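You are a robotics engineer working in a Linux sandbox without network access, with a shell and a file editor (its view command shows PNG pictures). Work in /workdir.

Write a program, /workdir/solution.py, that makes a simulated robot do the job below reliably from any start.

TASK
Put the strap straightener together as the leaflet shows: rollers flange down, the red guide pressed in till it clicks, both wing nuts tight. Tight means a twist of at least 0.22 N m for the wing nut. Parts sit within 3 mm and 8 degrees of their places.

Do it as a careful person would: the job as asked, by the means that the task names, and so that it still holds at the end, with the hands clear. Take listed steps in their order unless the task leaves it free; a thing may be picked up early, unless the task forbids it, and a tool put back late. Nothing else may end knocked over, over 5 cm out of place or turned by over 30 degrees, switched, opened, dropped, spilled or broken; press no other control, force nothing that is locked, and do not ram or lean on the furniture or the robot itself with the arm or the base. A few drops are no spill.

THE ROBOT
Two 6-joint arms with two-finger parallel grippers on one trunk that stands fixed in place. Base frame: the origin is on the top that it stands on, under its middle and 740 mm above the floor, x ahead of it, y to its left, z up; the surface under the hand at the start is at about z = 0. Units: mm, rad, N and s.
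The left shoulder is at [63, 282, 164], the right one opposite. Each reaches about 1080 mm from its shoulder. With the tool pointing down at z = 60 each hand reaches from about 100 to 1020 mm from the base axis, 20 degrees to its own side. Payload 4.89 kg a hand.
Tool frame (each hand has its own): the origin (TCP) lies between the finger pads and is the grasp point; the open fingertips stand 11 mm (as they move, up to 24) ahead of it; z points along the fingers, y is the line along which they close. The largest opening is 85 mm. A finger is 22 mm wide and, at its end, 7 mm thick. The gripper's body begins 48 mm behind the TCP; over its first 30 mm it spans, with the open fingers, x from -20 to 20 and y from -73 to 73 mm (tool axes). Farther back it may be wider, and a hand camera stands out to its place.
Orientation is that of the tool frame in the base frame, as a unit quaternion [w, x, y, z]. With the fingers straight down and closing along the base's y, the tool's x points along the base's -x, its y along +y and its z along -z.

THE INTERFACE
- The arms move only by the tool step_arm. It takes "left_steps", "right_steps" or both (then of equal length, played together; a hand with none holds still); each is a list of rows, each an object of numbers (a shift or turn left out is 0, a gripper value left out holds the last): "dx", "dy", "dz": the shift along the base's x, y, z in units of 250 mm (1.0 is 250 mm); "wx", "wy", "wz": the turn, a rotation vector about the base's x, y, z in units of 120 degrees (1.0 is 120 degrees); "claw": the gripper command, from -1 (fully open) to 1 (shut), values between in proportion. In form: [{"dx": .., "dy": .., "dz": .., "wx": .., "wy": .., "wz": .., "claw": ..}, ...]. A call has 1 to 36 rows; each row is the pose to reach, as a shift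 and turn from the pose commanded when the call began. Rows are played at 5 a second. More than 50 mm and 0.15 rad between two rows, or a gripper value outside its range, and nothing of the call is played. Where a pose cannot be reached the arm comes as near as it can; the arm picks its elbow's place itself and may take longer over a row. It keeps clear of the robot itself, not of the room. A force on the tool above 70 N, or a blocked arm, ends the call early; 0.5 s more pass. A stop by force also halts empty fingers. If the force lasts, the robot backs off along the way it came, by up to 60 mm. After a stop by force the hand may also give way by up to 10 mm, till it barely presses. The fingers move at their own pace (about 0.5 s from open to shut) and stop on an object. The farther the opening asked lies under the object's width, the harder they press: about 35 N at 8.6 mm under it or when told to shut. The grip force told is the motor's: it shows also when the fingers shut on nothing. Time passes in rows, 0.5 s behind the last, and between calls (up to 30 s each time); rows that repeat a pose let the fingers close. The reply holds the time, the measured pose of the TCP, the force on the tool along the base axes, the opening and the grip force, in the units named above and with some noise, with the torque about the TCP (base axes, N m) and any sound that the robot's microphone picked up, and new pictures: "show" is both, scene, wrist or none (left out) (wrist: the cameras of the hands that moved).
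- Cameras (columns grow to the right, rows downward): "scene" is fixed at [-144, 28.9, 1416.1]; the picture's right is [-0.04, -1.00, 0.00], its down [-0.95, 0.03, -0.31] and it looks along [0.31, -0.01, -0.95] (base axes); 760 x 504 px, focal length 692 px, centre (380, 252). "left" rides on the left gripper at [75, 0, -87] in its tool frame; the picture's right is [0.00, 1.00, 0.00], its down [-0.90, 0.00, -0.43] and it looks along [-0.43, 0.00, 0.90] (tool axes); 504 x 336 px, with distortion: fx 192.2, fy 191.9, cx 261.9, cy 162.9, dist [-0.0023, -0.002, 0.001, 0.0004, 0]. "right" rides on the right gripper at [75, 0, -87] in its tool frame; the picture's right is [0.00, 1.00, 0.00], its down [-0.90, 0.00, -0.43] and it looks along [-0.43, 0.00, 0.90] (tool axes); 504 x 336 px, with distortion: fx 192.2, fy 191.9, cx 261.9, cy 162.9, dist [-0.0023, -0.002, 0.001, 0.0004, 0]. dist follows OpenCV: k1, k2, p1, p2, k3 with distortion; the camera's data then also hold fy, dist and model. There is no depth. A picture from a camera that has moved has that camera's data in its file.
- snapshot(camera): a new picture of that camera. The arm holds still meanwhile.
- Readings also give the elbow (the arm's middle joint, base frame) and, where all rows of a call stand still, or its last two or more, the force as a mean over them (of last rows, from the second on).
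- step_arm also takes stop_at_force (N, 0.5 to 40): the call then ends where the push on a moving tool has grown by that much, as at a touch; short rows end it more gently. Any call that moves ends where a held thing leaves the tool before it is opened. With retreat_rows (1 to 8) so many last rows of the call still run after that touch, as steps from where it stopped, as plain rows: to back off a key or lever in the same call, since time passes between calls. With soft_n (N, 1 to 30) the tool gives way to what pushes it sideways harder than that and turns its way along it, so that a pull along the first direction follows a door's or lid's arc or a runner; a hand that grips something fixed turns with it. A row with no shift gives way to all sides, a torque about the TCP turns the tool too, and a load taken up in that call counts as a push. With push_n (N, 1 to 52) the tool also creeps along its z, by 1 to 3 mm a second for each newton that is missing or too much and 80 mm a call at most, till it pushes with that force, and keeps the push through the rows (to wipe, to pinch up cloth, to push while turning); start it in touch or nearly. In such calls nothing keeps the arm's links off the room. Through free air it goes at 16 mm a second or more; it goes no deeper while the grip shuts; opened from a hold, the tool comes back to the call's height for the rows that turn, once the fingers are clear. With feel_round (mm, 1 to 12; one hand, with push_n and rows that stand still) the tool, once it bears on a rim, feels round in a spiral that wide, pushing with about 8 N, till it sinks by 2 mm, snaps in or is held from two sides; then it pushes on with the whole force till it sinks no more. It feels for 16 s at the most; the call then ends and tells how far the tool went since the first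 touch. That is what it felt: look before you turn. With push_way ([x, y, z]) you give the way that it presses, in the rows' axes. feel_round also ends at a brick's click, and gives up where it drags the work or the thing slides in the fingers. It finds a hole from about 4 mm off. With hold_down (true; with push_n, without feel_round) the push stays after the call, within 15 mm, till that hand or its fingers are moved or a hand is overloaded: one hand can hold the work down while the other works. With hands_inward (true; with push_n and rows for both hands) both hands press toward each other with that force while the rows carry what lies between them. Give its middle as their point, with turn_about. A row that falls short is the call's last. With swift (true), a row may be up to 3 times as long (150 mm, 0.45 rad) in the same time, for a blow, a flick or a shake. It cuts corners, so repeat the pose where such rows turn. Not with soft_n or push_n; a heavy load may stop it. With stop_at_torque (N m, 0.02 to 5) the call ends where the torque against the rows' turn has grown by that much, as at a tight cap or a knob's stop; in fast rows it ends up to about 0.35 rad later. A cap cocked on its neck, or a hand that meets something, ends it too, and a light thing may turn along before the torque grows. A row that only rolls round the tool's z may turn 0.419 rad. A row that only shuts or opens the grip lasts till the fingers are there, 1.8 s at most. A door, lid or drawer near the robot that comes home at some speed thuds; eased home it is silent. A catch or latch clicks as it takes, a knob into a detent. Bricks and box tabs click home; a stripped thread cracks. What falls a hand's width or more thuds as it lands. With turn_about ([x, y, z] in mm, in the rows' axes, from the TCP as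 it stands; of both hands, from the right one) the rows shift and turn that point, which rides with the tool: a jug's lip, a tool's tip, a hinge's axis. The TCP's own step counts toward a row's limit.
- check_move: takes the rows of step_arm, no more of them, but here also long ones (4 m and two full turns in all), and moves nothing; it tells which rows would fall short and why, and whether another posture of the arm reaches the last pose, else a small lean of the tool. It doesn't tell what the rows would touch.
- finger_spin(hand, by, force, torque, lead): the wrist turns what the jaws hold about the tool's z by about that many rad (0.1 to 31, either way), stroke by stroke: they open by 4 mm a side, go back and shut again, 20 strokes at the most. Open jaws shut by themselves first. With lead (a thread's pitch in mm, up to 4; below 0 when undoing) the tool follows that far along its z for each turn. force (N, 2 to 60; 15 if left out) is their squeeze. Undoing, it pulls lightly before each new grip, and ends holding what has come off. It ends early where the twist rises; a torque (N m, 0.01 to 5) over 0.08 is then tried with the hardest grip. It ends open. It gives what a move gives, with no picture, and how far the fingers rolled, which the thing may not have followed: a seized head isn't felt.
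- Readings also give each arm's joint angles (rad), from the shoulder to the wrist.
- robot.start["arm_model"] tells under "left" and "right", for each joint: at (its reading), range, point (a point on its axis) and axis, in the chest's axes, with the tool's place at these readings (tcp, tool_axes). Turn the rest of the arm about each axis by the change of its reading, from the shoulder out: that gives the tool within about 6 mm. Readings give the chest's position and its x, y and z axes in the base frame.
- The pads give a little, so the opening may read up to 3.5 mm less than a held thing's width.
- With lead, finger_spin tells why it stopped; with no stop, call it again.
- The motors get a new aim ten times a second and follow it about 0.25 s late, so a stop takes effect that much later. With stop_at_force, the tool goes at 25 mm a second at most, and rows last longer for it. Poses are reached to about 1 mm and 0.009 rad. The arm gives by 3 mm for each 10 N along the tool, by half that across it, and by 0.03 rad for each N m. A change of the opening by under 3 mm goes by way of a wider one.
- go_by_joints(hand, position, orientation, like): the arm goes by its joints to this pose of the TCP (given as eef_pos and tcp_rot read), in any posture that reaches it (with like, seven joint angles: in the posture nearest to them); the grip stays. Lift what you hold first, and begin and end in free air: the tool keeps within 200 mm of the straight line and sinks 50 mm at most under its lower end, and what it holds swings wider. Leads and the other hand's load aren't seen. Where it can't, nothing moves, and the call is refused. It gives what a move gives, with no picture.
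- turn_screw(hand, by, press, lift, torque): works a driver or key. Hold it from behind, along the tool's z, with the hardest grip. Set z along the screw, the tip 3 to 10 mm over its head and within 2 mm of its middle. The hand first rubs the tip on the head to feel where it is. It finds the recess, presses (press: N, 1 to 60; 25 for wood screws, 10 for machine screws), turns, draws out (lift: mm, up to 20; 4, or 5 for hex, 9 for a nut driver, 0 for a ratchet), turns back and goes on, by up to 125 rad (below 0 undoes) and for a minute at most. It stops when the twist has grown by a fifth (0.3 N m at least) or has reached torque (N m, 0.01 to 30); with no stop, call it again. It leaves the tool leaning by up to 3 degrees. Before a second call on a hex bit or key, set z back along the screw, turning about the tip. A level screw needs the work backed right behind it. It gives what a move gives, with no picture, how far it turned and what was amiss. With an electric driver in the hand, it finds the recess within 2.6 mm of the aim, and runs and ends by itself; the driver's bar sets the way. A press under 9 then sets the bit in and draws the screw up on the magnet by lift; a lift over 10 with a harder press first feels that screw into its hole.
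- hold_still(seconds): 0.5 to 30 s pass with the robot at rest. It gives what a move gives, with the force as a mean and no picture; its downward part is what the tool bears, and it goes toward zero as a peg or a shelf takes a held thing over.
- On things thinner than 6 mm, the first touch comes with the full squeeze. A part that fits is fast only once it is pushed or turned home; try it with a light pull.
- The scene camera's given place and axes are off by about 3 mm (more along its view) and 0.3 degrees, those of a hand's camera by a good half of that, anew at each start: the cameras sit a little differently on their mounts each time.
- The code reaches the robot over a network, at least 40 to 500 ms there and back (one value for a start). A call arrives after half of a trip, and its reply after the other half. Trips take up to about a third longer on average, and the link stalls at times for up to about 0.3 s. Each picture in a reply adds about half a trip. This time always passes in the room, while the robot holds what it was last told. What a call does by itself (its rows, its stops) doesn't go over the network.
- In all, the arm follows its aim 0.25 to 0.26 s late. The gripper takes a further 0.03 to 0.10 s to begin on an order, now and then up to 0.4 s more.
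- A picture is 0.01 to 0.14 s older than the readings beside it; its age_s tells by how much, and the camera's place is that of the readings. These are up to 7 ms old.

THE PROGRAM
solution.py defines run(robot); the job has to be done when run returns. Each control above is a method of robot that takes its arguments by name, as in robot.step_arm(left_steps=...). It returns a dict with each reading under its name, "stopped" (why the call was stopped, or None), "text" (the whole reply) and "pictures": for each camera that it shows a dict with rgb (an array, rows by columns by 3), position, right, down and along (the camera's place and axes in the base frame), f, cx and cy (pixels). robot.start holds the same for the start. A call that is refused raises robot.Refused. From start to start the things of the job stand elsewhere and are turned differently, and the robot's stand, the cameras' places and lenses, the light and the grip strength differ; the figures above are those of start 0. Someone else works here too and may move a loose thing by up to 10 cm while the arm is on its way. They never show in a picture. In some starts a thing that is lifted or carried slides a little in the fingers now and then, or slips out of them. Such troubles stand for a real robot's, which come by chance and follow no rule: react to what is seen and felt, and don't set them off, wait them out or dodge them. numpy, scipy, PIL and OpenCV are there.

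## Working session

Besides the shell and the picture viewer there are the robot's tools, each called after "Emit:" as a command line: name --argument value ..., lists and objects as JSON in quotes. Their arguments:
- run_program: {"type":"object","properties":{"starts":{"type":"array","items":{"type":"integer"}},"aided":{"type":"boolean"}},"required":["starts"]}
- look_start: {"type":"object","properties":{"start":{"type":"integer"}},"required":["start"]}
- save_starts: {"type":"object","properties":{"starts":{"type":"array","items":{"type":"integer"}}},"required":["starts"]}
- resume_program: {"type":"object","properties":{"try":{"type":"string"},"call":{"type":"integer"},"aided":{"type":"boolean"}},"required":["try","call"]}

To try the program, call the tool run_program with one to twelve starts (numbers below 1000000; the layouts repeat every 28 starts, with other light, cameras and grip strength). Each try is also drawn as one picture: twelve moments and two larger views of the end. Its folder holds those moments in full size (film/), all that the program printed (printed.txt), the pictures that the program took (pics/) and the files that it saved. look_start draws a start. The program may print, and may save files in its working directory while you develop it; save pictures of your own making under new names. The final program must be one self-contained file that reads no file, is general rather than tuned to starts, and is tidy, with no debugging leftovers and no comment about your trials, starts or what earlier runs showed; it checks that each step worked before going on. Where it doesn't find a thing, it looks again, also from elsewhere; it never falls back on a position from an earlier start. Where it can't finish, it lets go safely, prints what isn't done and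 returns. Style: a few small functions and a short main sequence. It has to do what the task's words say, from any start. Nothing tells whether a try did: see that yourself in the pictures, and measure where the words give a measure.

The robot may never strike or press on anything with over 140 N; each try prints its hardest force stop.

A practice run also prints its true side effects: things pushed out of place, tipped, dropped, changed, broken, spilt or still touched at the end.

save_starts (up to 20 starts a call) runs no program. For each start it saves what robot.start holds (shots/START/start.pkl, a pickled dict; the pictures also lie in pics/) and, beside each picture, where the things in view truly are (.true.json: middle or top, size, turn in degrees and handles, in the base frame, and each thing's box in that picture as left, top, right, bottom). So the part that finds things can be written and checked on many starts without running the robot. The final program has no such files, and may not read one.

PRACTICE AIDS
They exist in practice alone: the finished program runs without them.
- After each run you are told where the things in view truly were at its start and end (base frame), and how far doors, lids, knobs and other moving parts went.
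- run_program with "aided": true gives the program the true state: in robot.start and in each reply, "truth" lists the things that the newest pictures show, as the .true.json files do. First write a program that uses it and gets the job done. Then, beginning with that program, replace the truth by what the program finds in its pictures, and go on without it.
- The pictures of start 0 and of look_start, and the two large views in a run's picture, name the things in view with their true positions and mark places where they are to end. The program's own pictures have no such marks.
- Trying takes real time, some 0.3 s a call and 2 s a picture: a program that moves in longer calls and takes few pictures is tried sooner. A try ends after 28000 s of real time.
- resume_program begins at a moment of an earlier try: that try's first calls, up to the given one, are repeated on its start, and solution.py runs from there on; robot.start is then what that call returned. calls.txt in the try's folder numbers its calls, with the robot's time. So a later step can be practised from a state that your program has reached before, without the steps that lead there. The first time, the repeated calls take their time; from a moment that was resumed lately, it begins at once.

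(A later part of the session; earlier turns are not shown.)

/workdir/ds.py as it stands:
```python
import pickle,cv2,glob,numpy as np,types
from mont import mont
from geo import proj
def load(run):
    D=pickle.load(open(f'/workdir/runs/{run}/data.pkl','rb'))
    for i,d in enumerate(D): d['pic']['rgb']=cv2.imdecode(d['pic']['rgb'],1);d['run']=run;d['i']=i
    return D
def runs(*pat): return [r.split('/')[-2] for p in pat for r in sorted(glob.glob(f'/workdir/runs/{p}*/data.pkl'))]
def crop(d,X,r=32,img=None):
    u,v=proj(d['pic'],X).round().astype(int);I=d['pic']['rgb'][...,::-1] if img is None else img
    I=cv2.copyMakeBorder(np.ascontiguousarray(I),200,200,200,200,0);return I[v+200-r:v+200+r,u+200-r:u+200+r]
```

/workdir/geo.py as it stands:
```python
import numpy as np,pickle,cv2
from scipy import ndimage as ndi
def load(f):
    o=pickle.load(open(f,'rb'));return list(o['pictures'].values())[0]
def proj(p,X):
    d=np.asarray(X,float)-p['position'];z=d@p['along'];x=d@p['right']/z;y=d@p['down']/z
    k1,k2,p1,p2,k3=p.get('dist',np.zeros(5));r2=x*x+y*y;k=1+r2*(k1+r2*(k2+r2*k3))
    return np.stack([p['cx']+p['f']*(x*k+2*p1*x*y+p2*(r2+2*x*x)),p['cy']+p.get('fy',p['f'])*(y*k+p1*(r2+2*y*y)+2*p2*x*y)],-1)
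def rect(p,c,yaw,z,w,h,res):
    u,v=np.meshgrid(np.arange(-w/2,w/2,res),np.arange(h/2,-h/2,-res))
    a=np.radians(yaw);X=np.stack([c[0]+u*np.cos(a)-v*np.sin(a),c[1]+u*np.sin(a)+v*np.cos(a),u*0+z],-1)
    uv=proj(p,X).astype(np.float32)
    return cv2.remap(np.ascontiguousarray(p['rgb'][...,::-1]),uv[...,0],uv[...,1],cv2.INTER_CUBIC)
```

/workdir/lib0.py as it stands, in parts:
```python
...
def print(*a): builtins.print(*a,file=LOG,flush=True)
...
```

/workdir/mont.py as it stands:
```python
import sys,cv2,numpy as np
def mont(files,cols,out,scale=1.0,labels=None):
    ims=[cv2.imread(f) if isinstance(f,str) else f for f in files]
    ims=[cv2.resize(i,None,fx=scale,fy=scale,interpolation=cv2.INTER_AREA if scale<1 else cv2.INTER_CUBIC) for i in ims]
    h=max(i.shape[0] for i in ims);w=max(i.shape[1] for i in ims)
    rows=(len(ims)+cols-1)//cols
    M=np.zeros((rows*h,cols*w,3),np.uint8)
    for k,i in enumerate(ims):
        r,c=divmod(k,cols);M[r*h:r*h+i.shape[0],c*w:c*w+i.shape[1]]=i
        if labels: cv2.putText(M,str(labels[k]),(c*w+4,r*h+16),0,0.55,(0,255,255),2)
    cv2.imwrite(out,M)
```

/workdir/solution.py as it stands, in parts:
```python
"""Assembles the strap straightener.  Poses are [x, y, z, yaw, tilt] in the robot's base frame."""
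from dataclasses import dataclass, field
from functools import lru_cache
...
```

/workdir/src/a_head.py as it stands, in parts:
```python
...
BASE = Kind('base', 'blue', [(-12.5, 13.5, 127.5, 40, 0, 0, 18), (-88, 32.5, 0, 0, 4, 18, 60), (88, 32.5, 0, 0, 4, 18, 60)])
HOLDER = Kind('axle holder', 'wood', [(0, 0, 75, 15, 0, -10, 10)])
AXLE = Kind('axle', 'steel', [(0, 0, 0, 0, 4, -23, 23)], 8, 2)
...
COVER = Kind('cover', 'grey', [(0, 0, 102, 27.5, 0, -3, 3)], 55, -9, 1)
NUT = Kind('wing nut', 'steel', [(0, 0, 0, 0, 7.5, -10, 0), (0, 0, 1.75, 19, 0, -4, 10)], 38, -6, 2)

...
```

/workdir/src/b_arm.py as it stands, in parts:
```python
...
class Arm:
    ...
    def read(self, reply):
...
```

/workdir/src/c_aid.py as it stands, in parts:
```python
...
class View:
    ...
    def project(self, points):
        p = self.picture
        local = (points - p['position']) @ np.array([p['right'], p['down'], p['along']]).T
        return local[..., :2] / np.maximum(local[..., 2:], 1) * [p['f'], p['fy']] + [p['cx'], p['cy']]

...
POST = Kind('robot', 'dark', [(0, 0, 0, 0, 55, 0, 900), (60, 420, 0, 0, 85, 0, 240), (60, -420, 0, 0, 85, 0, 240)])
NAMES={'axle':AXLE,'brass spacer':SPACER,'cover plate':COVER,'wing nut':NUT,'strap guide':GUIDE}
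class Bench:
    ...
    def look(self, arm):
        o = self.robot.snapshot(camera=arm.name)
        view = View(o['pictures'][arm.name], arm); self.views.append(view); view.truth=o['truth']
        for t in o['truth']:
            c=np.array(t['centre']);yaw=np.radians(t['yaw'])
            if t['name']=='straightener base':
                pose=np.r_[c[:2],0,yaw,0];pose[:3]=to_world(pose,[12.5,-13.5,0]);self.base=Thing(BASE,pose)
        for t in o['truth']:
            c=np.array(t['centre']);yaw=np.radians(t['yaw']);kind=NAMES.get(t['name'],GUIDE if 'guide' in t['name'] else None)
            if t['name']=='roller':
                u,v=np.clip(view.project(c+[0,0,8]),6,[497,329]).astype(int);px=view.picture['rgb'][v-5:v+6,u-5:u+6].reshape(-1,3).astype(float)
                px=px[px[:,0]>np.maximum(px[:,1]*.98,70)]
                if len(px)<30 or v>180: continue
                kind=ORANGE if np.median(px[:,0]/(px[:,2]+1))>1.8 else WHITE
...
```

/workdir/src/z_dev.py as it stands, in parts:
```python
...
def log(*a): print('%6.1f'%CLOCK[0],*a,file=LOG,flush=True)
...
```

View /workdir/v/a.png

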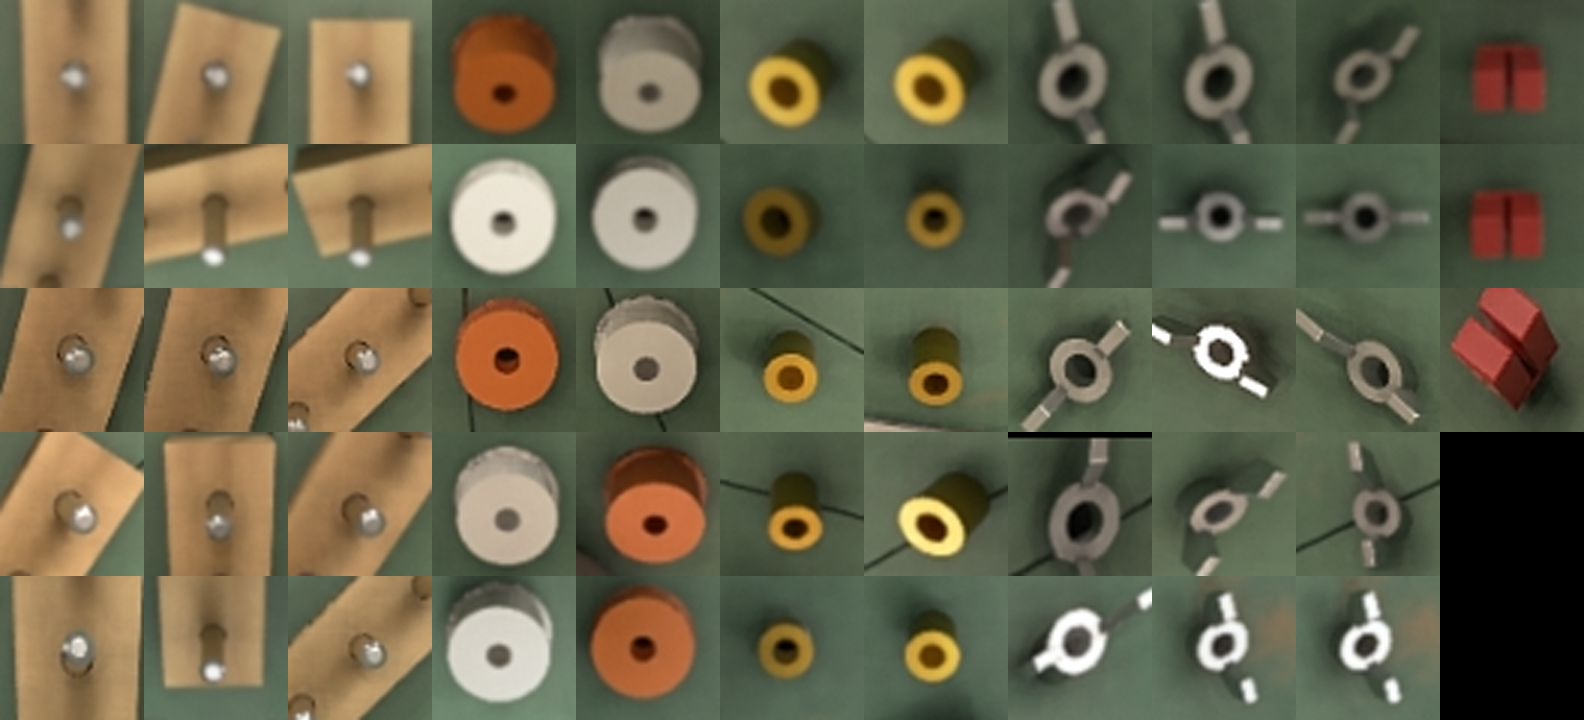

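```bash
cd /workdir; cat > t2.py <<'E'
from ds import *
import collections
S=collections.defaultdict(list)
for r in runs('017','018'):
    for d in load(r):
        p=d['pic'];rgb=p['rgb'].astype(np.float32)+4
        tint=np.log(rgb[...,::2]/rgb[...,1:2]);m=np.linalg.norm(tint-[-.2,-.24],axis=-1)<.13
        tab=np.median(tint[m],axis=0);g=np.median(rgb[...,1][m]);tint=tint-tab+[-.2,-.24]
        def add(name,X):
            X=np.array(X,float)
            if np.linalg.norm(X-p['position'])>330 or (X-p['position'])@p['along']<50: return
            u,v=proj(p,X).round().astype(int)
            if 5<u<498 and 5<v<172: S[name].append([*tint[v,u],rgb[v,u,1]/g,rgb[v,u,1]])
        for t in d['truth']:
            c=np.array(t['centre']);a=np.radians(t['yaw']);ex=np.array([np.cos(a),np.sin(a),0]);ey=np.array([-ex[1],ex[0],0]);to=p['position']-c;el=to[2]/np.linalg.norm(to);to[2]=0;to/=np.linalg.norm(to)+1e-9;n=t['name'];Z=np.array([0,0,1.])
            if n=='roller' and c[2]<12:
                add('roller top',c+Z*10+ex*10)
                if el<.8: add('roller side',c+to*15.5)
            if n=='brass spacer' and c[2]<12:
                add('brass top',c+Z*11+ex*6.3)
                if el<.88: add('brass side',c+to*8)
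            if n=='strap guide':
                add('red top',c+Z*16+ey*6)
                if el<.88: add('red side',c+to*7+Z*5+ey*5)
            if n=='wing nut' and c[2]<12: add('nut ring',c+ey*5.8);add('nut wing',c+ex*16+Z*10)
            if n=='axle' and c[2]<29: add('axle top',c+Z*23)
            if n=='cover plate': add('cover',c+Z*3+ex*14);add('cover',c+Z*3-ex*70)
            if n=='axle holder': add('wood',c+Z*10+ex*15+ey*9)
            if n=='straightener base':
                add('blue',c-Z*12+ex*120-ey*30);add('blue',c-Z*12-ex*122-ey*30)
                if to@ey*el<-.35: add('blue side',c-Z*21-ey*40+ex*110)
                if to@ey*el>.35: add('blue side',c-Z*21+ey*40+ex*110)
                add('table',c-Z*30+ey*55);add('table',c-Z*30-ey*55)
                if d['i']<8: add('hole',c-Z*12+ex*12.5-ey*13.5)
        S['finger'].append([*tint[250,160],rgb[250,160,1]/g,rgb[250,160,1]])
im=np.full((900,1100,3),255,np.uint8);rs=np.random.RandomState(3)
for k,(n,v) in enumerate(S.items()):
    v=np.array(v);col=tuple(int(x) for x in rs.randint(0,220,3))
    for grp in ([v] if 'roller' not in n else [v[v[:,0]>.35],v[v[:,0]<=.35]]):
        print('%-12s'%n,len(grp),*[np.percentile(grp[:,j],[8,50,92]).round(2) for j in range(4)])
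    for a,b,_,_ in v: cv2.circle(im,(int(350+a*400),int(200-b*400)),2,col,-1)
    cv2.putText(im,n,(900,20+22*k),0,.7,col,2)
cv2.line(im,(350,0),(350,900),0);cv2.line(im,(0,200),(900,200),0);cv2.imwrite('v/a.png',im)
E
python3 t2.py
```

```text
finger       403 [-0.05 -0.    0.05] [-0.18 -0.1  -0.04] [0.19 0.33 0.47] [21.   35.   54.84]
axle top     122 [-0.03  0.02  0.05] [-0.15 -0.08 -0.03] [0.94 1.4  1.97] [100.   160.5  236.96]
blue         198 [-0.31 -0.21 -0.14] [0.15 0.2  0.25] [0.78 0.96 1.16] [ 82.76 102.   130.  ]
roller top   46 [0.48 0.59 0.64] [-1.03 -0.73 -0.45] [0.86 1.   1.18] [ 87.2 110.  129.6]
roller top   69 [0.01 0.03 0.04] [-0.12 -0.09 -0.08] [1.64 1.84 2.01] [178. 213. 241.]
cover        178 [-0.    0.02  0.04] [-0.12 -0.09 -0.04] [1.23 1.48 1.88] [135.16 161.   206.  ]
blue side    81 [-0.36 -0.27 -0.12] [-0.16  0.12  0.23] [0.39 0.66 0.98] [ 44.4  71.  117.6]
table        289 [-0.24 -0.2  -0.14] [-0.27 -0.23 -0.16] [0.6  0.83 0.98] [ 63.04  92.   115.  ]
hole         16 [-0.87 -0.45 -0.17] [0.24 0.43 0.58] [0.15 0.21 0.31] [16.2 21.5 36.2]
red top      24 [0.83 0.95 1.05] [-0.15 -0.12 -0.08] [0.55 0.62 0.72] [52.36 64.5  80.12]
brass top    70 [-0.16  0.18  0.31] [-1.17 -0.76 -0.27] [0.71 0.96 1.85] [ 68.6  100.5  187.84]
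nut ring     111 [-0.02  0.01  0.04] [-0.13 -0.08 -0.03] [0.74 1.12 1.98] [ 82.6 116.  213.2]
nut wing     112 [-0.07 -0.01  0.02] [-0.18 -0.11 -0.04] [0.9  1.27 2.14] [ 95.76 128.   227.24]
red side     23 [0.86 1.07 1.13] [-0.28 -0.22 -0.17] [0.29 0.33 0.37] [29.76 35.   37.48]
roller side  25 [0.59 0.62 0.65] [-0.98 -0.91 -0.85] [0.43 0.51 0.61] [47.92 54.   68.08]
roller side  41 [-0.02  0.01  0.02] [-0.23 -0.15 -0.1 ] [0.71 1.03 1.43] [ 84.2 121.  153.8]
wood         3 [0.18 0.18 0.2 ] [-0.38 -0.38 -0.35] [1.21 1.43 1.47] [138.08 149.   180.08]
brass side   51 [0.01 0.04 0.07] [-1.42 -1.25 -1.11] [0.45 0.53 0.6 ] [48. 56. 67.]
```

View /workdir/v/a.png

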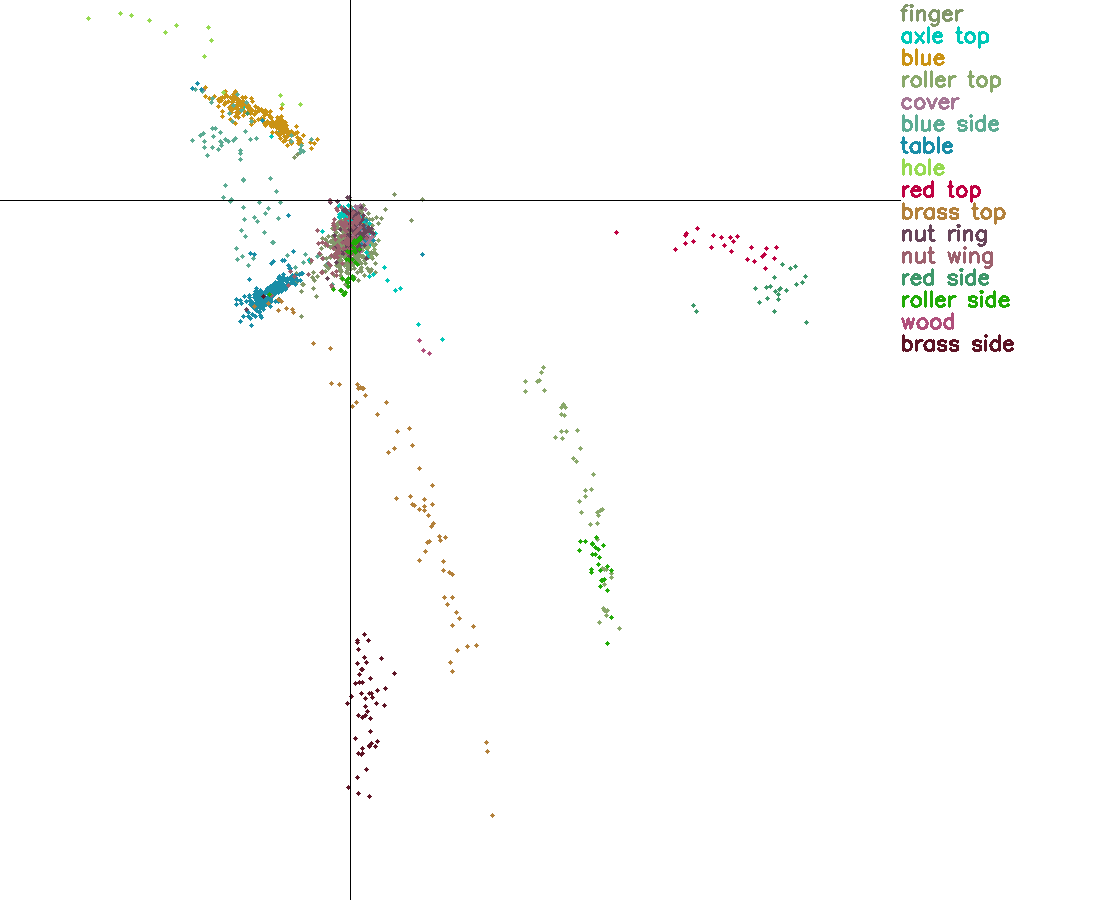

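```bash
cd /workdir; python3 - <<'E'
import json,glob
seen={}
for f in glob.glob('shots/*/pics/*.true.json'):
    d=json.load(open(f));T=d if isinstance(d,list) else [v for v in d.values() if isinstance(v,list)][0]
    for t in T: seen.setdefault(t['name'],set()).add(tuple(t['size']))
for k,v in seen.items(): print(k,v)
E
cat > src/a_head.py <<'E'
"""Assembles the strap straightener.

A pose is [x, y, z, yaw, tilt] in the robot's base frame: a turn about the vertical, then one about the
line along which the fingers close.  Lengths are in mm.
"""
from dataclasses import dataclass
from functools import lru_cache

import cv2
import numpy as np
from scipy.spatial.transform import Rotation

QUARTER = np.pi / 2


class Trouble(Exception):
    """A step did not work."""


# ---------------------------------------------------------------- the kit

def disc(radius, bottom, top, x=0, y=0):
    return x, y, 0, 0, radius, bottom, top


def block(length, width, bottom, top, x=0, y=0):
    return x, y, length / 2, width / 2, 0, bottom, top


@dataclass(eq=False)
class Kind:
    """A part, described about its middle."""
    name: str
    colour: str
    solids: list            # discs and blocks
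    rests: list = ()        # height, tilt and spin in which it can lie; the first is upright
    grips: dict = None      # spin -> width between the fingers
    bite: float = 0         # height of the fingertips on the part
    turns: int = 24         # number of yaws in which it is alike
    holes: list = ()
    faces: list = None      # polished steel shows its own colour on these upward faces only


@dataclass(eq=False)
class Thing:
    kind: Kind
    pose: np.ndarray
    spin: float = 0         # turn about its own z
    score: float = 0


@dataclass(eq=False)
class Seat:
    kind: Kind
    at: tuple               # the part's middle, from the middle hole of the base
    depth: float            # how far the part sinks on its way in
    filled: bool = False


PINS = [(-56, 0), (-28, 27), (0, 0), (28, 27), (56, 0)]
STUDS = [(-88, 32.5), (88, 32.5)]
BASE = Kind('base', 'blue', [block(255, 80, 0, 18, -12.5, 13.5)], [(0, 0, 0)], turns=1,
            holes=[disc(4.2, 18, 18, *p) for p in PINS] + [block(8.7, 15.5, 18, 18, -124, 13.5)])
POSTS = Kind('studs', 'grey', [disc(4, 18, 60, *p) for p in STUDS])
AXLE = Kind('axle', 'grey', [disc(4, -23, 23)], [(28, 0, 0), (4, QUARTER, 0)], {0: 8}, 2, faces=[disc(3.8, 22, 23)])
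ORANGE, WHITE = (Kind(name, colour, [disc(15.5, -10.5, 10.5), disc(17, -10.5, -8)],
                      [(10.5, 0, 0), (16.3, QUARTER + 0.08, 0), (10.5, np.pi, 0)], {0: 31}, -2.5)
                 for name, colour in (('orange roller', 'orange'), ('white roller', 'grey')))
SPACER = Kind('spacer', 'brass', [disc(8, -11, 11)], [(11, 0, 0), (8, QUARTER, 0)], {0: 16}, -3)
GUIDE = Kind('guide', 'red', [block(14, 22, -7, 16.5), block(8, 15, -16.5, -7)],
             [(16.5, 0, 0), (7, QUARTER, 0), (11, QUARTER, QUARTER), (16.5, np.pi, 0)], {0: 22, QUARTER: 14}, -1.5, 2)
COVER = Kind('cover', 'grey', [block(204, 55, -3, 3)], [(17, 0, 0), (3, 0, 0)], {0: 55, np.pi: 55}, -9, 1,
             holes=[disc(4.2, 2, 2, u, v - 16) for u, v in PINS + STUDS])
NUT = Kind('wing nut', 'grey', [disc(7.5, -10, 0), block(3.5, 12, -6, 10, 0, 13), block(3.5, 12, -6, 10, 0, -13)],
           [(10, 0, 0), (7.5, QUARTER, 0)], {0: 38, QUARTER: 15}, -6, 2, holes=[disc(4, 0, 0)],
           faces=[disc(7.5, 0, 0), block(3.5, 7, 10, 10, 0, 15.5), block(3.5, 7, 10, 10, 0, -15.5)])
PARTS = [COVER, ORANGE, WHITE, GUIDE, SPACER, NUT, AXLE]


def leaflet():
    """The seats in the order of the leaflet."""
    return ([Seat(AXLE, (u, v, 30), 11) for u, v in PINS]
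            + [Seat(ORANGE if v else WHITE, (u, v, 28.5), 35) for u, v in PINS]
            + [Seat(SPACER, (u, v, 29), 42) for u, v in STUDS]
            + [Seat(GUIDE, (-124, 13.5, 25), 9.5), Seat(COVER, (0, 16, 43), 20)]
            + [Seat(NUT, (u, v, 64), 6) for u, v in STUDS])


# ---------------------------------------------------------------- geometry

def wrap(angle):
    return (angle + np.pi) % (2 * np.pi) - np.pi


def axes(pose, spin=0):
    """The axes of a part or a hand as columns; a hand's z points back along its fingers."""
    c, s, ct, st = np.cos(pose[3]), np.sin(pose[3]), np.cos(pose[4]), np.sin(pose[4])
    result = np.array([[c * ct, -s, -c * st], [s * ct, c, -s * st], [st, 0, ct]])
    return result @ axes([0, 0, 0, spin, 0]) if spin else result


def to_world(pose, points, spin=0):
    return pose[:3] + np.asarray(points) @ axes(pose, spin).T


def to_local(pose, points, spin=0):
    return (points - pose[:3]) @ axes(pose, spin)


def raised(pose, height):
    return pose + [0, 0, height, 0, 0]


def backed(pose, distance):
    """The hand's pose, drawn back along its fingers."""
    return np.r_[to_world(pose, [0, 0, distance]), pose[3:]]


@lru_cache(None)
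def corners(solids):
    """Points round the lower and upper edge of each solid."""
    angle = (np.arange(20) + 0.5) * np.pi / 10
    way = np.c_[np.cos(angle), np.sin(angle)]
    return np.array([[(*point, z) for point in [x, y] + np.sign(way) * [dx, dy] + radius * way for z in ends]
                     for x, y, dx, dy, radius, *ends in solids])


def gap(thing, points):
    """The distance from each point to the thing."""
    p = to_local(thing.pose, points, thing.spin)[..., None, :]
    s = np.array(thing.kind.solids)
    sideways = np.linalg.norm(np.maximum(abs(p[..., :2] - s[:, :2]) - s[:, 2:4], 0), axis=-1) - s[:, 4]
    return np.maximum(sideways, np.maximum(s[:, 5] - p[..., 2], p[..., 2] - s[:, 6])).min(-1)


def finger_reach(opening):
    return np.interp(opening, [20, 30, 45, 60, 85], [24.3, 23.7, 21.9, 19, 10.9])


def hand_points(opening):
    """Points on the fingers, the gripper's body, its camera and the wrist, in the hand's axes."""
    half = [(x, opening / 2 + back, up - finger_reach(opening)) for x in (-11, 0, 11)
            for up, back in ((0, 0), (0, 7.5), (11, 7.5), (22, 7.5), (31, 16), (40, 25), (48, 33), (60, 42))]
    half += [(x, y, z) for x in (-24, 24) for y in (20, 45, 68 + opening / 8) for z in (48, 78)]
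    half += [(x, 25, z) for x, z in ((-98, 74), (-75, 84), (-110, 100), (-90, 125))]
    half += [(r * np.cos(a), r * np.sin(a), z) for a in np.linspace(0.3, 2.84, 5)
             for r, z in ((48, 100), (52, 150), (62, 220))]
    return np.vstack([half, np.array(half) * [1, -1, 1]])

E
cat > src/c_see.py <<'E'

# ---------------------------------------------------------------- seeing

TINTS = {   # log(red / green) and log(blue / green), with the picture balanced on the table
    'table': [(-0.2, -0.24)], 'grey': [(0.02, -0.11)], 'blue': [(-0.24, 0.18)], 'wood': [(0.2, -0.4)],
    'orange': [(0.52, -0.5), (0.6, -0.9)], 'red': [(0.9, -0.15)], 'brass': [(0.15, -0.72), (0.05, -1.2), (0.3, -1.1)]}


def colour_maps(rgb):
    """For each colour, how much each pixel is of it, from 0 to 1."""
    rgb = rgb.astype(np.float32) + 4
    tint = np.log(rgb[..., ::2] / rgb[..., 1:2])
    off = np.linalg.norm(tint - TINTS['table'][0], axis=-1)
    table = off <= max(0.13, np.percentile(off, 1))
    tint += TINTS['table'][0] - np.median(tint[table], axis=0)
    lit = np.clip(4 * (rgb.max(-1) / np.median(rgb[..., 1][table]) - 0.35), 0, 1)
    away = {name: np.min([np.linalg.norm(tint - np.float32(t), axis=-1) for t in tints], axis=0)
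            for name, tints in TINTS.items()}
    maps = {}
    for name, own in away.items():
        other = np.min([d for n, d in away.items() if n != name], axis=0)
        maps[name] = np.clip(0.5 + (other - own) / (other + own), 0, 1) * (lit if name in ('grey', 'blue') else 1)
    return maps


class View:
    """A picture from a hand's camera."""

    def __init__(self, picture, arm):
        self.arm, self.hand_axes, self.place = arm, arm.axes, np.array(picture['position'])
        self.axes = np.array([picture[k] for k in ('right', 'down', 'along')]).T
        self.lens = np.array([[picture['f'], 0, picture['cx']], [0, picture.get('fy', picture['f']), picture['cy']], [0, 0, 1]])
        rgb = cv2.undistort(picture['rgb'], self.lens, np.array(picture.get('dist', [0.0] * 5)))
        self.maps = colour_maps(rgb)
        self.valid = cv2.erode(np.float32(rgb.any(-1)), np.ones((3, 3)), borderValue=0)
        tips = [(x, y * (arm.opening / 2 - 1), -finger_reach(arm.opening) - 2) for x, y in ((-12, 0), (11, -1), (11, 1))]
        (_, row), *sides = self.project(arm.pose[:3] + np.array(tips) @ arm.axes.T).round().astype(int)
        left, right = sorted(side[0] for side in sides)
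        self.valid[row:, :left] = self.valid[row:, right:] = self.valid[row + 80:] = 0
        self.table = cv2.erode(cv2.medianBlur(np.uint8(self.maps['table'] > 0.7), 3), np.ones((3, 3)), borderValue=0)

    @property
    def position(self):
        return self.place + self.hand_axes @ self.arm.mount

    def project(self, points):
        p = (points - self.position) @ (self.axes @ self.lens.T)
        return p[..., :2] / np.maximum(p[..., 2:], 5)

    def on_level(self, pixel, height):
        """Where the ray through the pixel comes to this height."""
        ray = self.axes @ np.linalg.solve(self.lens, [*pixel, 1])
        return self.position + ray * (height - self.position[2]) / min(ray[2], -1e-3)

    def sample(self, image, points):
        pixels = np.clip(self.project(points).round(), 0, np.array(image.shape[::-1]) - 1).astype(int)
        return image[pixels[..., 1], pixels[..., 0]]

    def draw(self, thing, solids, holes=()):
        """A window round the thing and the share of each pixel in it that the solids cover."""
        shapes = self.project(to_world(thing.pose, corners((*solids, *holes)), thing.spin))
        low, high = (np.clip(p, 0, self.valid.shape[::-1]).astype(int)
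                     for p in (shapes.min((0, 1)) - 6, shapes.max((0, 1)) + 7))
        size = np.maximum(high - low, 0)
        if size.min() < 1:
            return np.s_[:1, :1], np.zeros((1, 1), np.float32)
        fine = np.zeros(size[::-1] * 4, np.uint8)
        for i, shape in enumerate((shapes - low) * 4 + 1.5):
            cv2.fillConvexPoly(fine, cv2.convexHull(np.int32(np.clip(shape, -2e4, 2e4) * 8)), 255 * (i < len(solids)), shift=3)
        cover = cv2.resize(fine, tuple(size), interpolation=cv2.INTER_AREA) / np.float32(255)
        return np.s_[low[1]:high[1], low[0]:high[0]], cover

    def without(self, things):
        """The same view with these things blanked out."""
        view = copy(self)
        view.valid = self.valid.copy()
        for thing in things:
            window, cover = self.draw(thing, thing.kind.solids)
            view.valid[window] *= cv2.dilate(cover, np.ones((3, 3))) == 0
        return view

    def contrast(self, thing):
        """The contrast found along the thing's outline, and the contrast that there should be."""
        kind, upright = thing.kind, abs(thing.pose[4]) < 0.5
        window, cover = self.draw(thing, upright and kind.faces or kind.solids, kind.holes if upright else ())
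        weight = (cover - cv2.blur(cover, (9, 9))) * self.valid[window]
        return (weight * (self.maps[kind.colour][window] - 0.5)).sum(), (weight * (cover - 0.5)).sum()


def match(things, views):
    """How well the things show in the views, 1 at best."""
    found, due = np.sum([view.contrast(thing) for view in views for thing in things], axis=0)
    return found / (due + 2)


def climb(score, start, steps, halvings=5):
    """Looks for the highest score near the start.  Gives the place and the score."""
    best, top, steps = np.array(start, float), score(np.array(start, float)), np.diag(steps)[np.nonzero(steps)]
    for size in 0.5 ** np.arange(halvings):
        for _ in range(6):
            before = top
            for step in [*(size * steps), *(-size * steps)]:
                value = score(best + step)
                if value > top + 1e-5:
                    best, top = best + step, value
            if top == before:
                break
    return best, top


def fit(thing, views, halvings=5):
    """Shifts and turns the thing to where it matches the views best."""
    reach = np.abs(corners(tuple(thing.kind.solids))).max()
    turn = 0 if thing.kind.turns > 2 and abs(np.sin(thing.pose[4])) < 0.5 else 3 / reach
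    thing.pose, thing.score = climb(lambda pose: match([Thing(thing.kind, pose, thing.spin)], views),
                                    thing.pose, [3, 3, 0, turn, 0], halvings)
    return thing


def guesses(kind, view):
    """For each patch of the kind's colour and size, the ways in which such a part could lie there."""
    mask = cv2.morphologyEx(np.uint8(view.maps[kind.colour] * view.valid > 0.55), cv2.MORPH_CLOSE, np.ones((2, 2)))
    count, labels, stats, middles = cv2.connectedComponentsWithStats(mask)
    for index in np.flatnonzero(stats[1:, 4] >= 5) + 1:
        rows, cols = np.nonzero(labels == index)
        ways = []
        for height, tilt, spin in kind.rests:
            top = kind.faces[0][6] if kind.faces and not tilt else 0
            thing = Thing(kind, np.r_[view.on_level(middles[index], height + top)[:2], height, 0, tilt], spin)
            window, cover = view.draw(thing, kind.solids if tilt else kind.faces or kind.solids)
            if np.linalg.norm(thing.pose[:2] - view.place[:2]) > 450 or not 0.3 < len(rows) / (cover.sum() + 1) < 2:
                continue
            yaws = 1 if kind.turns > 2 and abs(np.sin(tilt)) < 0.5 else 24 // (1 if tilt else kind.turns)
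            turned = [Thing(kind, thing.pose + [0, 0, 0, k * np.pi / 12, 0], spin) for k in range(yaws)]
            ways += sorted(turned, key=lambda t: -match([t], [view]))[:2]
        if ways:
            yield ways

E
sed -i 's/^from dataclasses import dataclass/from copy import copy\nfrom dataclasses import dataclass/' src/a_head.py
sed -i 's/self.mount = np.zeros(6)    # correction of the camera.s place: shift and turn/self.mount = np.zeros(3)    # correction of the camera'"'"'s place, in the hand'"'"'s axes/' src/b_arm.py
cat > off.py <<'E'
import ds,types,time,numpy as np,cv2
from mont import mont
import glob
for f in ('a_head','b_arm','c_see'): exec(compile(open(f'/workdir/src/{f}.py').read(),f,'exec'))
MOUNT={}
class FakeRobot:
    def __init__(s,reply): s.start=dict(reply,arm_model={'left':{'point':[[60,420,0]]},'right':{'point':[[60,-420,0]]}})
def mkview(d):
    A=Arm(FakeRobot(d['reply']),d['hand']);A.mount=MOUNT.setdefault((d['run'],d['hand']),np.zeros(3));v=View(d['pic'],A);v.d=d;return v
def truth(d,name): return [t for t in d['truth'] if t['name']==name]
def true_base(d):
    t=truth(d,'straightener base')
    if not t: return None
    p=np.r_[t[0]['centre'][:2],0,np.radians(t[0]['yaw']),0];p[:3]=to_world(p,[12.5,-13.5,0]);return p
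def overlay(v,things,S=2,colour=None):
    I=v.d['pic']['rgb'][...,::-1].copy() if colour is None else np.uint8(np.dstack([v.maps[colour]*255]*3))
    I[v.valid==0]=I[v.valid==0]//2+np.uint8([60,0,60]);I=cv2.resize(I,None,fx=S,fy=S,interpolation=cv2.INTER_CUBIC)
    for t in things:
        k=t.kind;up=abs(t.pose[4])<.5
        for sh in v.project(to_world(t.pose,corners((*(up and k.faces or k.solids),*(k.holes if up else ()))),t.spin)):
            cv2.polylines(I,[cv2.convexHull(np.int32(np.clip((sh+.5)*S-.5,-5000,5000)*8))],True,(0,255,255),1,cv2.LINE_AA,3)
    return I
E
python3 - <<'E'
from off import *
D=ds.load('018_start9');ims=[]
for i in (3,4,8):
    t=time.time();v=mkview(D[i]);print(time.time()-t)
    ims.append(overlay(v,[],1)[:270])
    M=np.zeros((336,504,3))
    for c,col in dict(table=(0,70,0),grey=(255,255,255),blue=(255,60,0),wood=(60,110,150),orange=(0,140,255),red=(0,0,255),brass=(0,255,255)).items(): M+=v.maps[c][...,None]*col
    ims.append(np.uint8(np.clip(M,0,255))[:270]);ims.append(np.dstack([v.table*255]*3)[:270])
mont(ims,3,'v/a.png')
E
```

```text
straightener base {(255.0, 80.0, 60.0)}
axle {(8.0, 8.0, 46.0)}
roller {(36.0, 34.0, 21.0)}
brass spacer {(17.0, 16.0, 22.0)}
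cover plate {(204.0, 55.0, 6.0)}
wing nut {(38.0, 15.0, 20.0)}
strap guide {(14.0, 22.0, 33.0)}
woven hamper {(179.0, 179.0, 180.0)}
leaflet {(420.0, 193.0, 265.0)}
plate rest {(152.0, 72.0, 14.0)}
basket handle {(7.0, 114.0, 119.0)}
axle holder {(160.0, 36.0, 20.0)}
shopping basket {(179.0, 214.0, 110.0)}
0.06612110137939453
0.05801701545715332
0.04553842544555664
```

View /workdir/v/a.png

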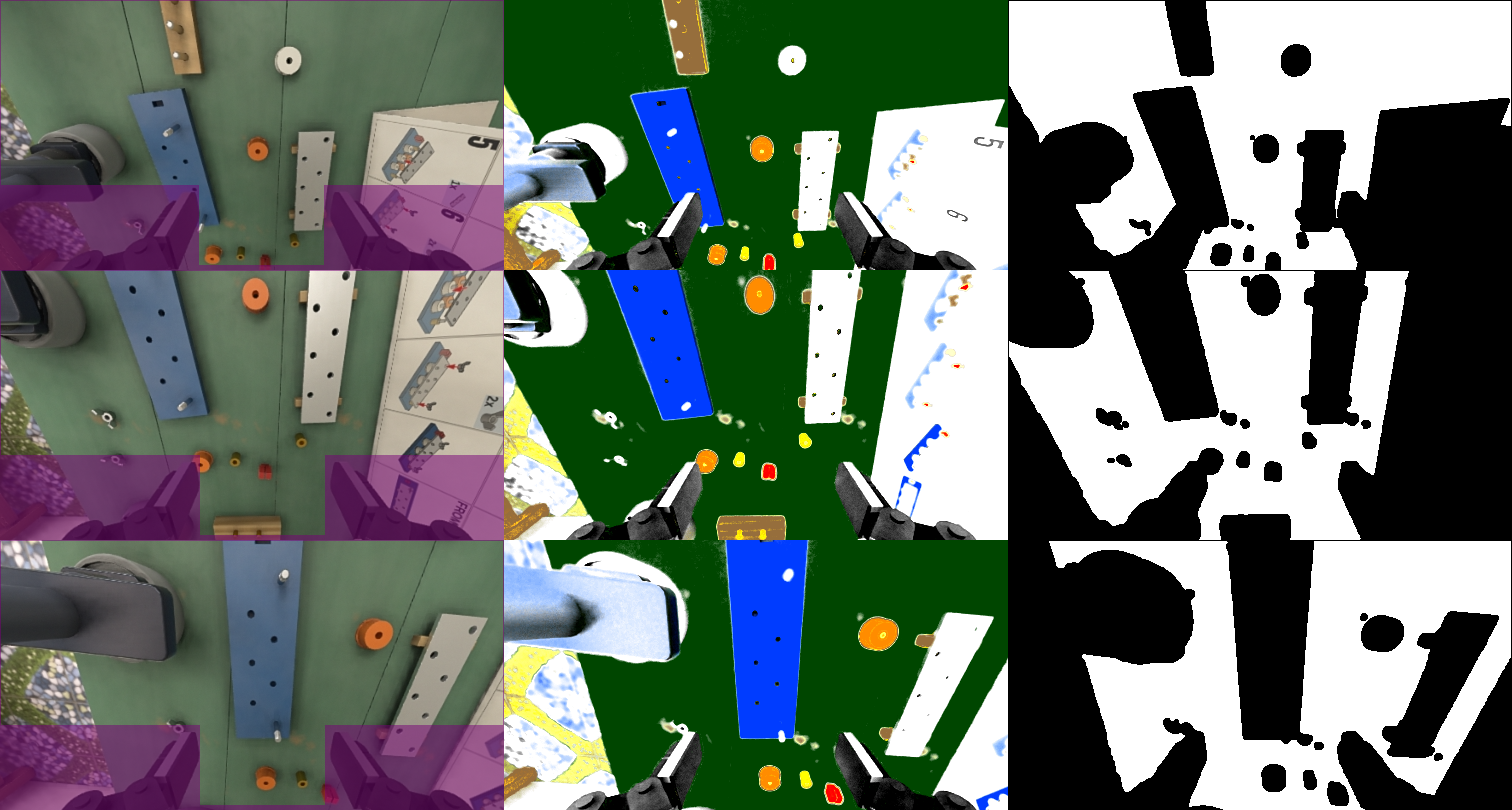

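```bash
cd /workdir; python3 - <<'E'
s=open('src/c_see.py').read()
s=s.replace("'wood': [(0.2, -0.4)],\n    'orange'","'wood': [(0.2, -0.4), (0.03, -0.34)],\n    'orange'")
s=s.replace("""    lit = np.clip(4 * (rgb.max(-1) / np.median(rgb[..., 1][table]) - 0.35), 0, 1)
""","""    light = rgb.max(-1) / np.median(rgb[..., 1][table])
    lit = np.clip(5 * (light - 0.3), 0, 1)
""")
s=s.replace("""    maps = {}
""","""    around = cv2.morphologyEx(light, cv2.MORPH_CLOSE, np.ones((21, 21)))
    maps = {'hole': np.clip(2.8 * (0.92 - light / around), 0, 1)}
""")
s=s.replace("(lit if name in ('grey', 'blue') else 1)","(lit if name == 'grey' else 1)")
old=s[s.index("    def contrast(self"):s.index("def match(")]
s=s.replace(old,'''    def contrast(self, thing):
        """The contrast found along the thing's outline and holes, and the contrast that there should be."""
        kind, upright = thing.kind, abs(thing.pose[4]) < 0.5
        marks = [(kind.colour, kind.faces, kind.holes) if upright and kind.faces else (kind.colour, kind.solids, ())]
        sums = np.zeros(2)
        for colour, solids, holes in marks + [('hole', kind.holes, ())] * bool(upright and kind.holes):
            window, cover = self.draw(thing, solids, holes)
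            weight = (cover - cv2.blur(cover, (9, 9))) * self.valid[window]
            sums += (weight * (self.maps[colour][window] - 0.5)).sum(), (weight * (cover - 0.5)).sum()
        return sums


''')
open('src/c_see.py','w').write(s)
s=open('src/a_head.py').read()
s=s.replace("disc(4.2, 2, 2, u, v - 16)","disc(4.5, 3, 3, u, v - 16)")
open('src/a_head.py','w').write(s)
E
cat > t3.py <<'E'
from off import *
def calibrate(base,views):
    arm=views[0].arm;views=[v.without([Thing(POSTS,base.pose)]) for v in views]
    def score(x):
        arm.mount[:]=x[5:]
        return match([Thing(BASE,x[:5])],views)-2e-4*x[5:]@x[5:]
    x,s=climb(score,np.r_[base.pose,arm.mount],[1.5,1.5,0,.01,0,1.5,1.5,1.5],4)
    arm.mount[:]=x[5:];base.pose=x[:5];return s
if __name__=='__main__':
  for r in ds.runs('017','018'):
    D=ds.load(r);S=[d for d in D if d['tag']=='survey/look'];tb=[true_base(d) for d in S if true_base(d) is not None][0]
    V=[mkview(d) for d in S if d['reply']['left_eef_pos'][2]<190]
    def each():
        for v in V:
            t=fit(Thing(BASE,tb+[2,-2,0,.02,0]),[v.without([Thing(POSTS,tb)])]);print('   yaw%5.0f'%np.degrees(v.arm.pose[3]),(t.pose-tb)[:2].round(2),np.degrees(t.pose[3]-tb[3]).round(2),round(t.score,2))
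    print(r);each();t0=time.time();b=Thing(BASE,tb.copy());s=calibrate(b,V);print('  mount',V[0].arm.mount.round(2),(b.pose-tb).round(3),round(s,3),round(time.time()-t0,1));each()
E
python3 t3.py
```

```text
017_start0
   yaw   -3 [ 1.25 -1.25] 0.15 0.78
   yaw  -93 [ 0.12 -0.31] 0.15 0.82
   yaw   87 [1.62 0.62] 0.07 0.83
  mount [0.   0.75 0.75] [1.5   0.    0.    0.002 0.   ] 0.796 0.1
   yaw   -3 [ 1.62 -0.12] 0.15 0.83
   yaw  -93 [ 0.88 -0.88] 0.07 0.81
   yaw   87 [0.88 1.19] 0.07 0.83
018_start15
   yaw    2 [ 0.5 -2. ] 0.38 0.78
   yaw  -88 [-0.25 -0.5 ] 0.23 0.77
   yaw   92 [ 2.38 -0.88] 0.23 0.82
  mount [ 0.75  1.31 -2.25] [ 0.938 -0.938  0.     0.005  0.   ] 0.859 0.1
   yaw    2 [ 0.88 -1.06] 0.3 0.87
   yaw  -88 [ 0.88 -1.25] 0.15 0.85
   yaw   92 [ 1.06 -1.06] 0.23 0.86
018_start23
   yaw -173 [2.75 0.81] -0.08 0.93
   yaw  -83 [-0.81  2.31] -0.24 0.93
  mount [1.5  1.88 0.  ] [ 1.5   -0.938  0.    -0.002  0.   ] 0.873 0.1
   yaw -173 [ 1.44 -1.06] -0.08 0.93
   yaw  -83 [1.06 1.  ] -0.31 0.92
018_start3
   yaw    8 [2.   0.06] -0.16 0.8
   yaw  -82 [ 1.06 -1.81] -0.08 0.89
  mount [-1.12  0.38  2.44] [1.125e+00 1.125e+00 0.000e+00 1.000e-03 0.000e+00] 0.865 0.1
   yaw    8 [1.25 1.19] 0.07 0.91
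   yaw  -82 [ 1.44 -0.88] -0.08 0.9
018_start9
   yaw    7 [-0.62  0.44] -0.01 0.91
   yaw -173 [-1.38 -1.62] -0.08 0.92
   yaw  -83 [ 0.31 -0.31] -0.24 0.91
  mount [-0.38 -1.12  0.  ] [-0.938 -0.375  0.    -0.002  0.   ] 0.912 0.1
   yaw    7 [-1.  -0.5] -0.08 0.92
   yaw -173 [-1.   -0.31] -0.01 0.92
   yaw  -83 [-1.    0.06] -0.39 0.91
```

```bash
cd /workdir; python3 - <<'E'
s=open('src/c_see.py').read()
old=s[s.index("def climb("):s.index("def guesses(")]
s=s.replace(old,'''def climb(score, start, steps, precision=0.03):
    """Looks for the highest score near the start, along the entries that have a step.  Gives the place and the score."""
    ways = np.diag(steps)[np.nonzero(steps)]
    simplex = np.vstack([np.zeros(len(ways)), np.eye(len(ways))]) - 0.2
    best = minimize(lambda x: -score(start + x @ ways), simplex[0], method='Nelder-Mead',
                    options=dict(initial_simplex=simplex, xatol=precision, fatol=1))
    return start + best.x @ ways, -best.fun


def fit(thing, views, precision=0.03):
    """Shifts and turns the thing to where it matches the views best."""
    reach = np.abs(corners(tuple(thing.kind.solids))).max()
    turn = 0 if thing.kind.turns > 2 and abs(np.sin(thing.pose[4])) < 0.5 else 3 / reach
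    thing.pose, thing.score = climb(lambda pose: match([Thing(thing.kind, pose, thing.spin)], views),
                                    thing.pose, [3, 3, 0, turn, 0], precision)
    return thing


''')
open('src/c_see.py','w').write(s)
s=open('src/a_head.py').read()
s=s.replace("from scipy.spatial","from scipy.optimize import minimize\nfrom scipy.spatial")
open('src/a_head.py','w').write(s)
s=open('t3.py').read()
s=s.replace("    x,s=climb(score,np.r_[base.pose,arm.mount],[1.5,1.5,0,.01,0,1.5,1.5,1.5],4)","    x=np.r_[base.pose,arm.mount]\n    for _ in range(2): x,s=climb(score,x,[2,2,0,.01,0,2,2,2])")
open('t3.py','w').write(s)
E
python3 t3.py
```

```text
017_start0
   yaw   -3 [ 1.33 -1.03] 0.1 0.78
   yaw  -93 [ 0.14 -0.59] 0.07 0.82
   yaw   87 [1.69 0.66] 0.1 0.83
  mount [-0.97  0.83  1.23] [ 0.709 -0.012  0.     0.001  0.   ] 0.826 0.3
   yaw   -3 [0.73 0.1 ] 0.13 0.85
   yaw  -93 [ 1.03 -0.18] 0.06 0.81
   yaw   87 [0.82 0.15] 0.08 0.82
018_start15
   yaw    2 [ 0.45 -2.07] 0.3 0.78
   yaw  -88 [-0.27 -0.78] 0.14 0.77
   yaw   92 [ 2.31 -0.89] 0.23 0.82
  mount [ 0.89  1.32 -2.39] [ 1.007 -1.05   0.     0.005  0.   ] 0.861 0.2
   yaw    2 [ 0.93 -1.02] 0.26 0.86
   yaw  -88 [ 0.91 -1.17] 0.15 0.86
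   yaw   92 [ 1.   -1.02] 0.24 0.86
018_start23
   yaw -173 [2.75 0.91] -0.09 0.93
   yaw  -83 [-0.86  2.31] -0.27 0.93
  mount [ 2.65  0.74 -0.12] [ 0.237 -0.148  0.    -0.002  0.   ] 0.929 0.2
   yaw -173 [ 0.19 -0.08] -0.08 0.94
   yaw  -83 [ 0.2  -0.12] -0.27 0.93
018_start3
   yaw    8 [1.95 0.2 ] -0.15 0.8
   yaw  -82 [ 1.   -1.74] -0.19 0.89
  mount [-2.24 -0.62  2.5 ] [0.265 0.035 0.    0.    0.   ] 0.905 0.2
   yaw    8 [ 0.02 -0.23] -0.13 0.9
   yaw  -82 [ 0.15 -0.  ] -0.09 0.9
018_start9
   yaw    7 [-0.72  0.46] -0.05 0.93
   yaw -173 [-1.16 -1.66] -0.19 0.91
   yaw  -83 [ 0.26 -0.32] -0.22 0.92
  mount [-0.34 -1.15 -0.11] [-0.936 -0.481  0.    -0.003  0.   ] 0.913 0.2
   yaw    7 [-0.93 -0.61] -0.08 0.93
   yaw -173 [-1.08 -0.34] -0.05 0.92
   yaw  -83 [-0.91 -0.04] -0.24 0.92
```

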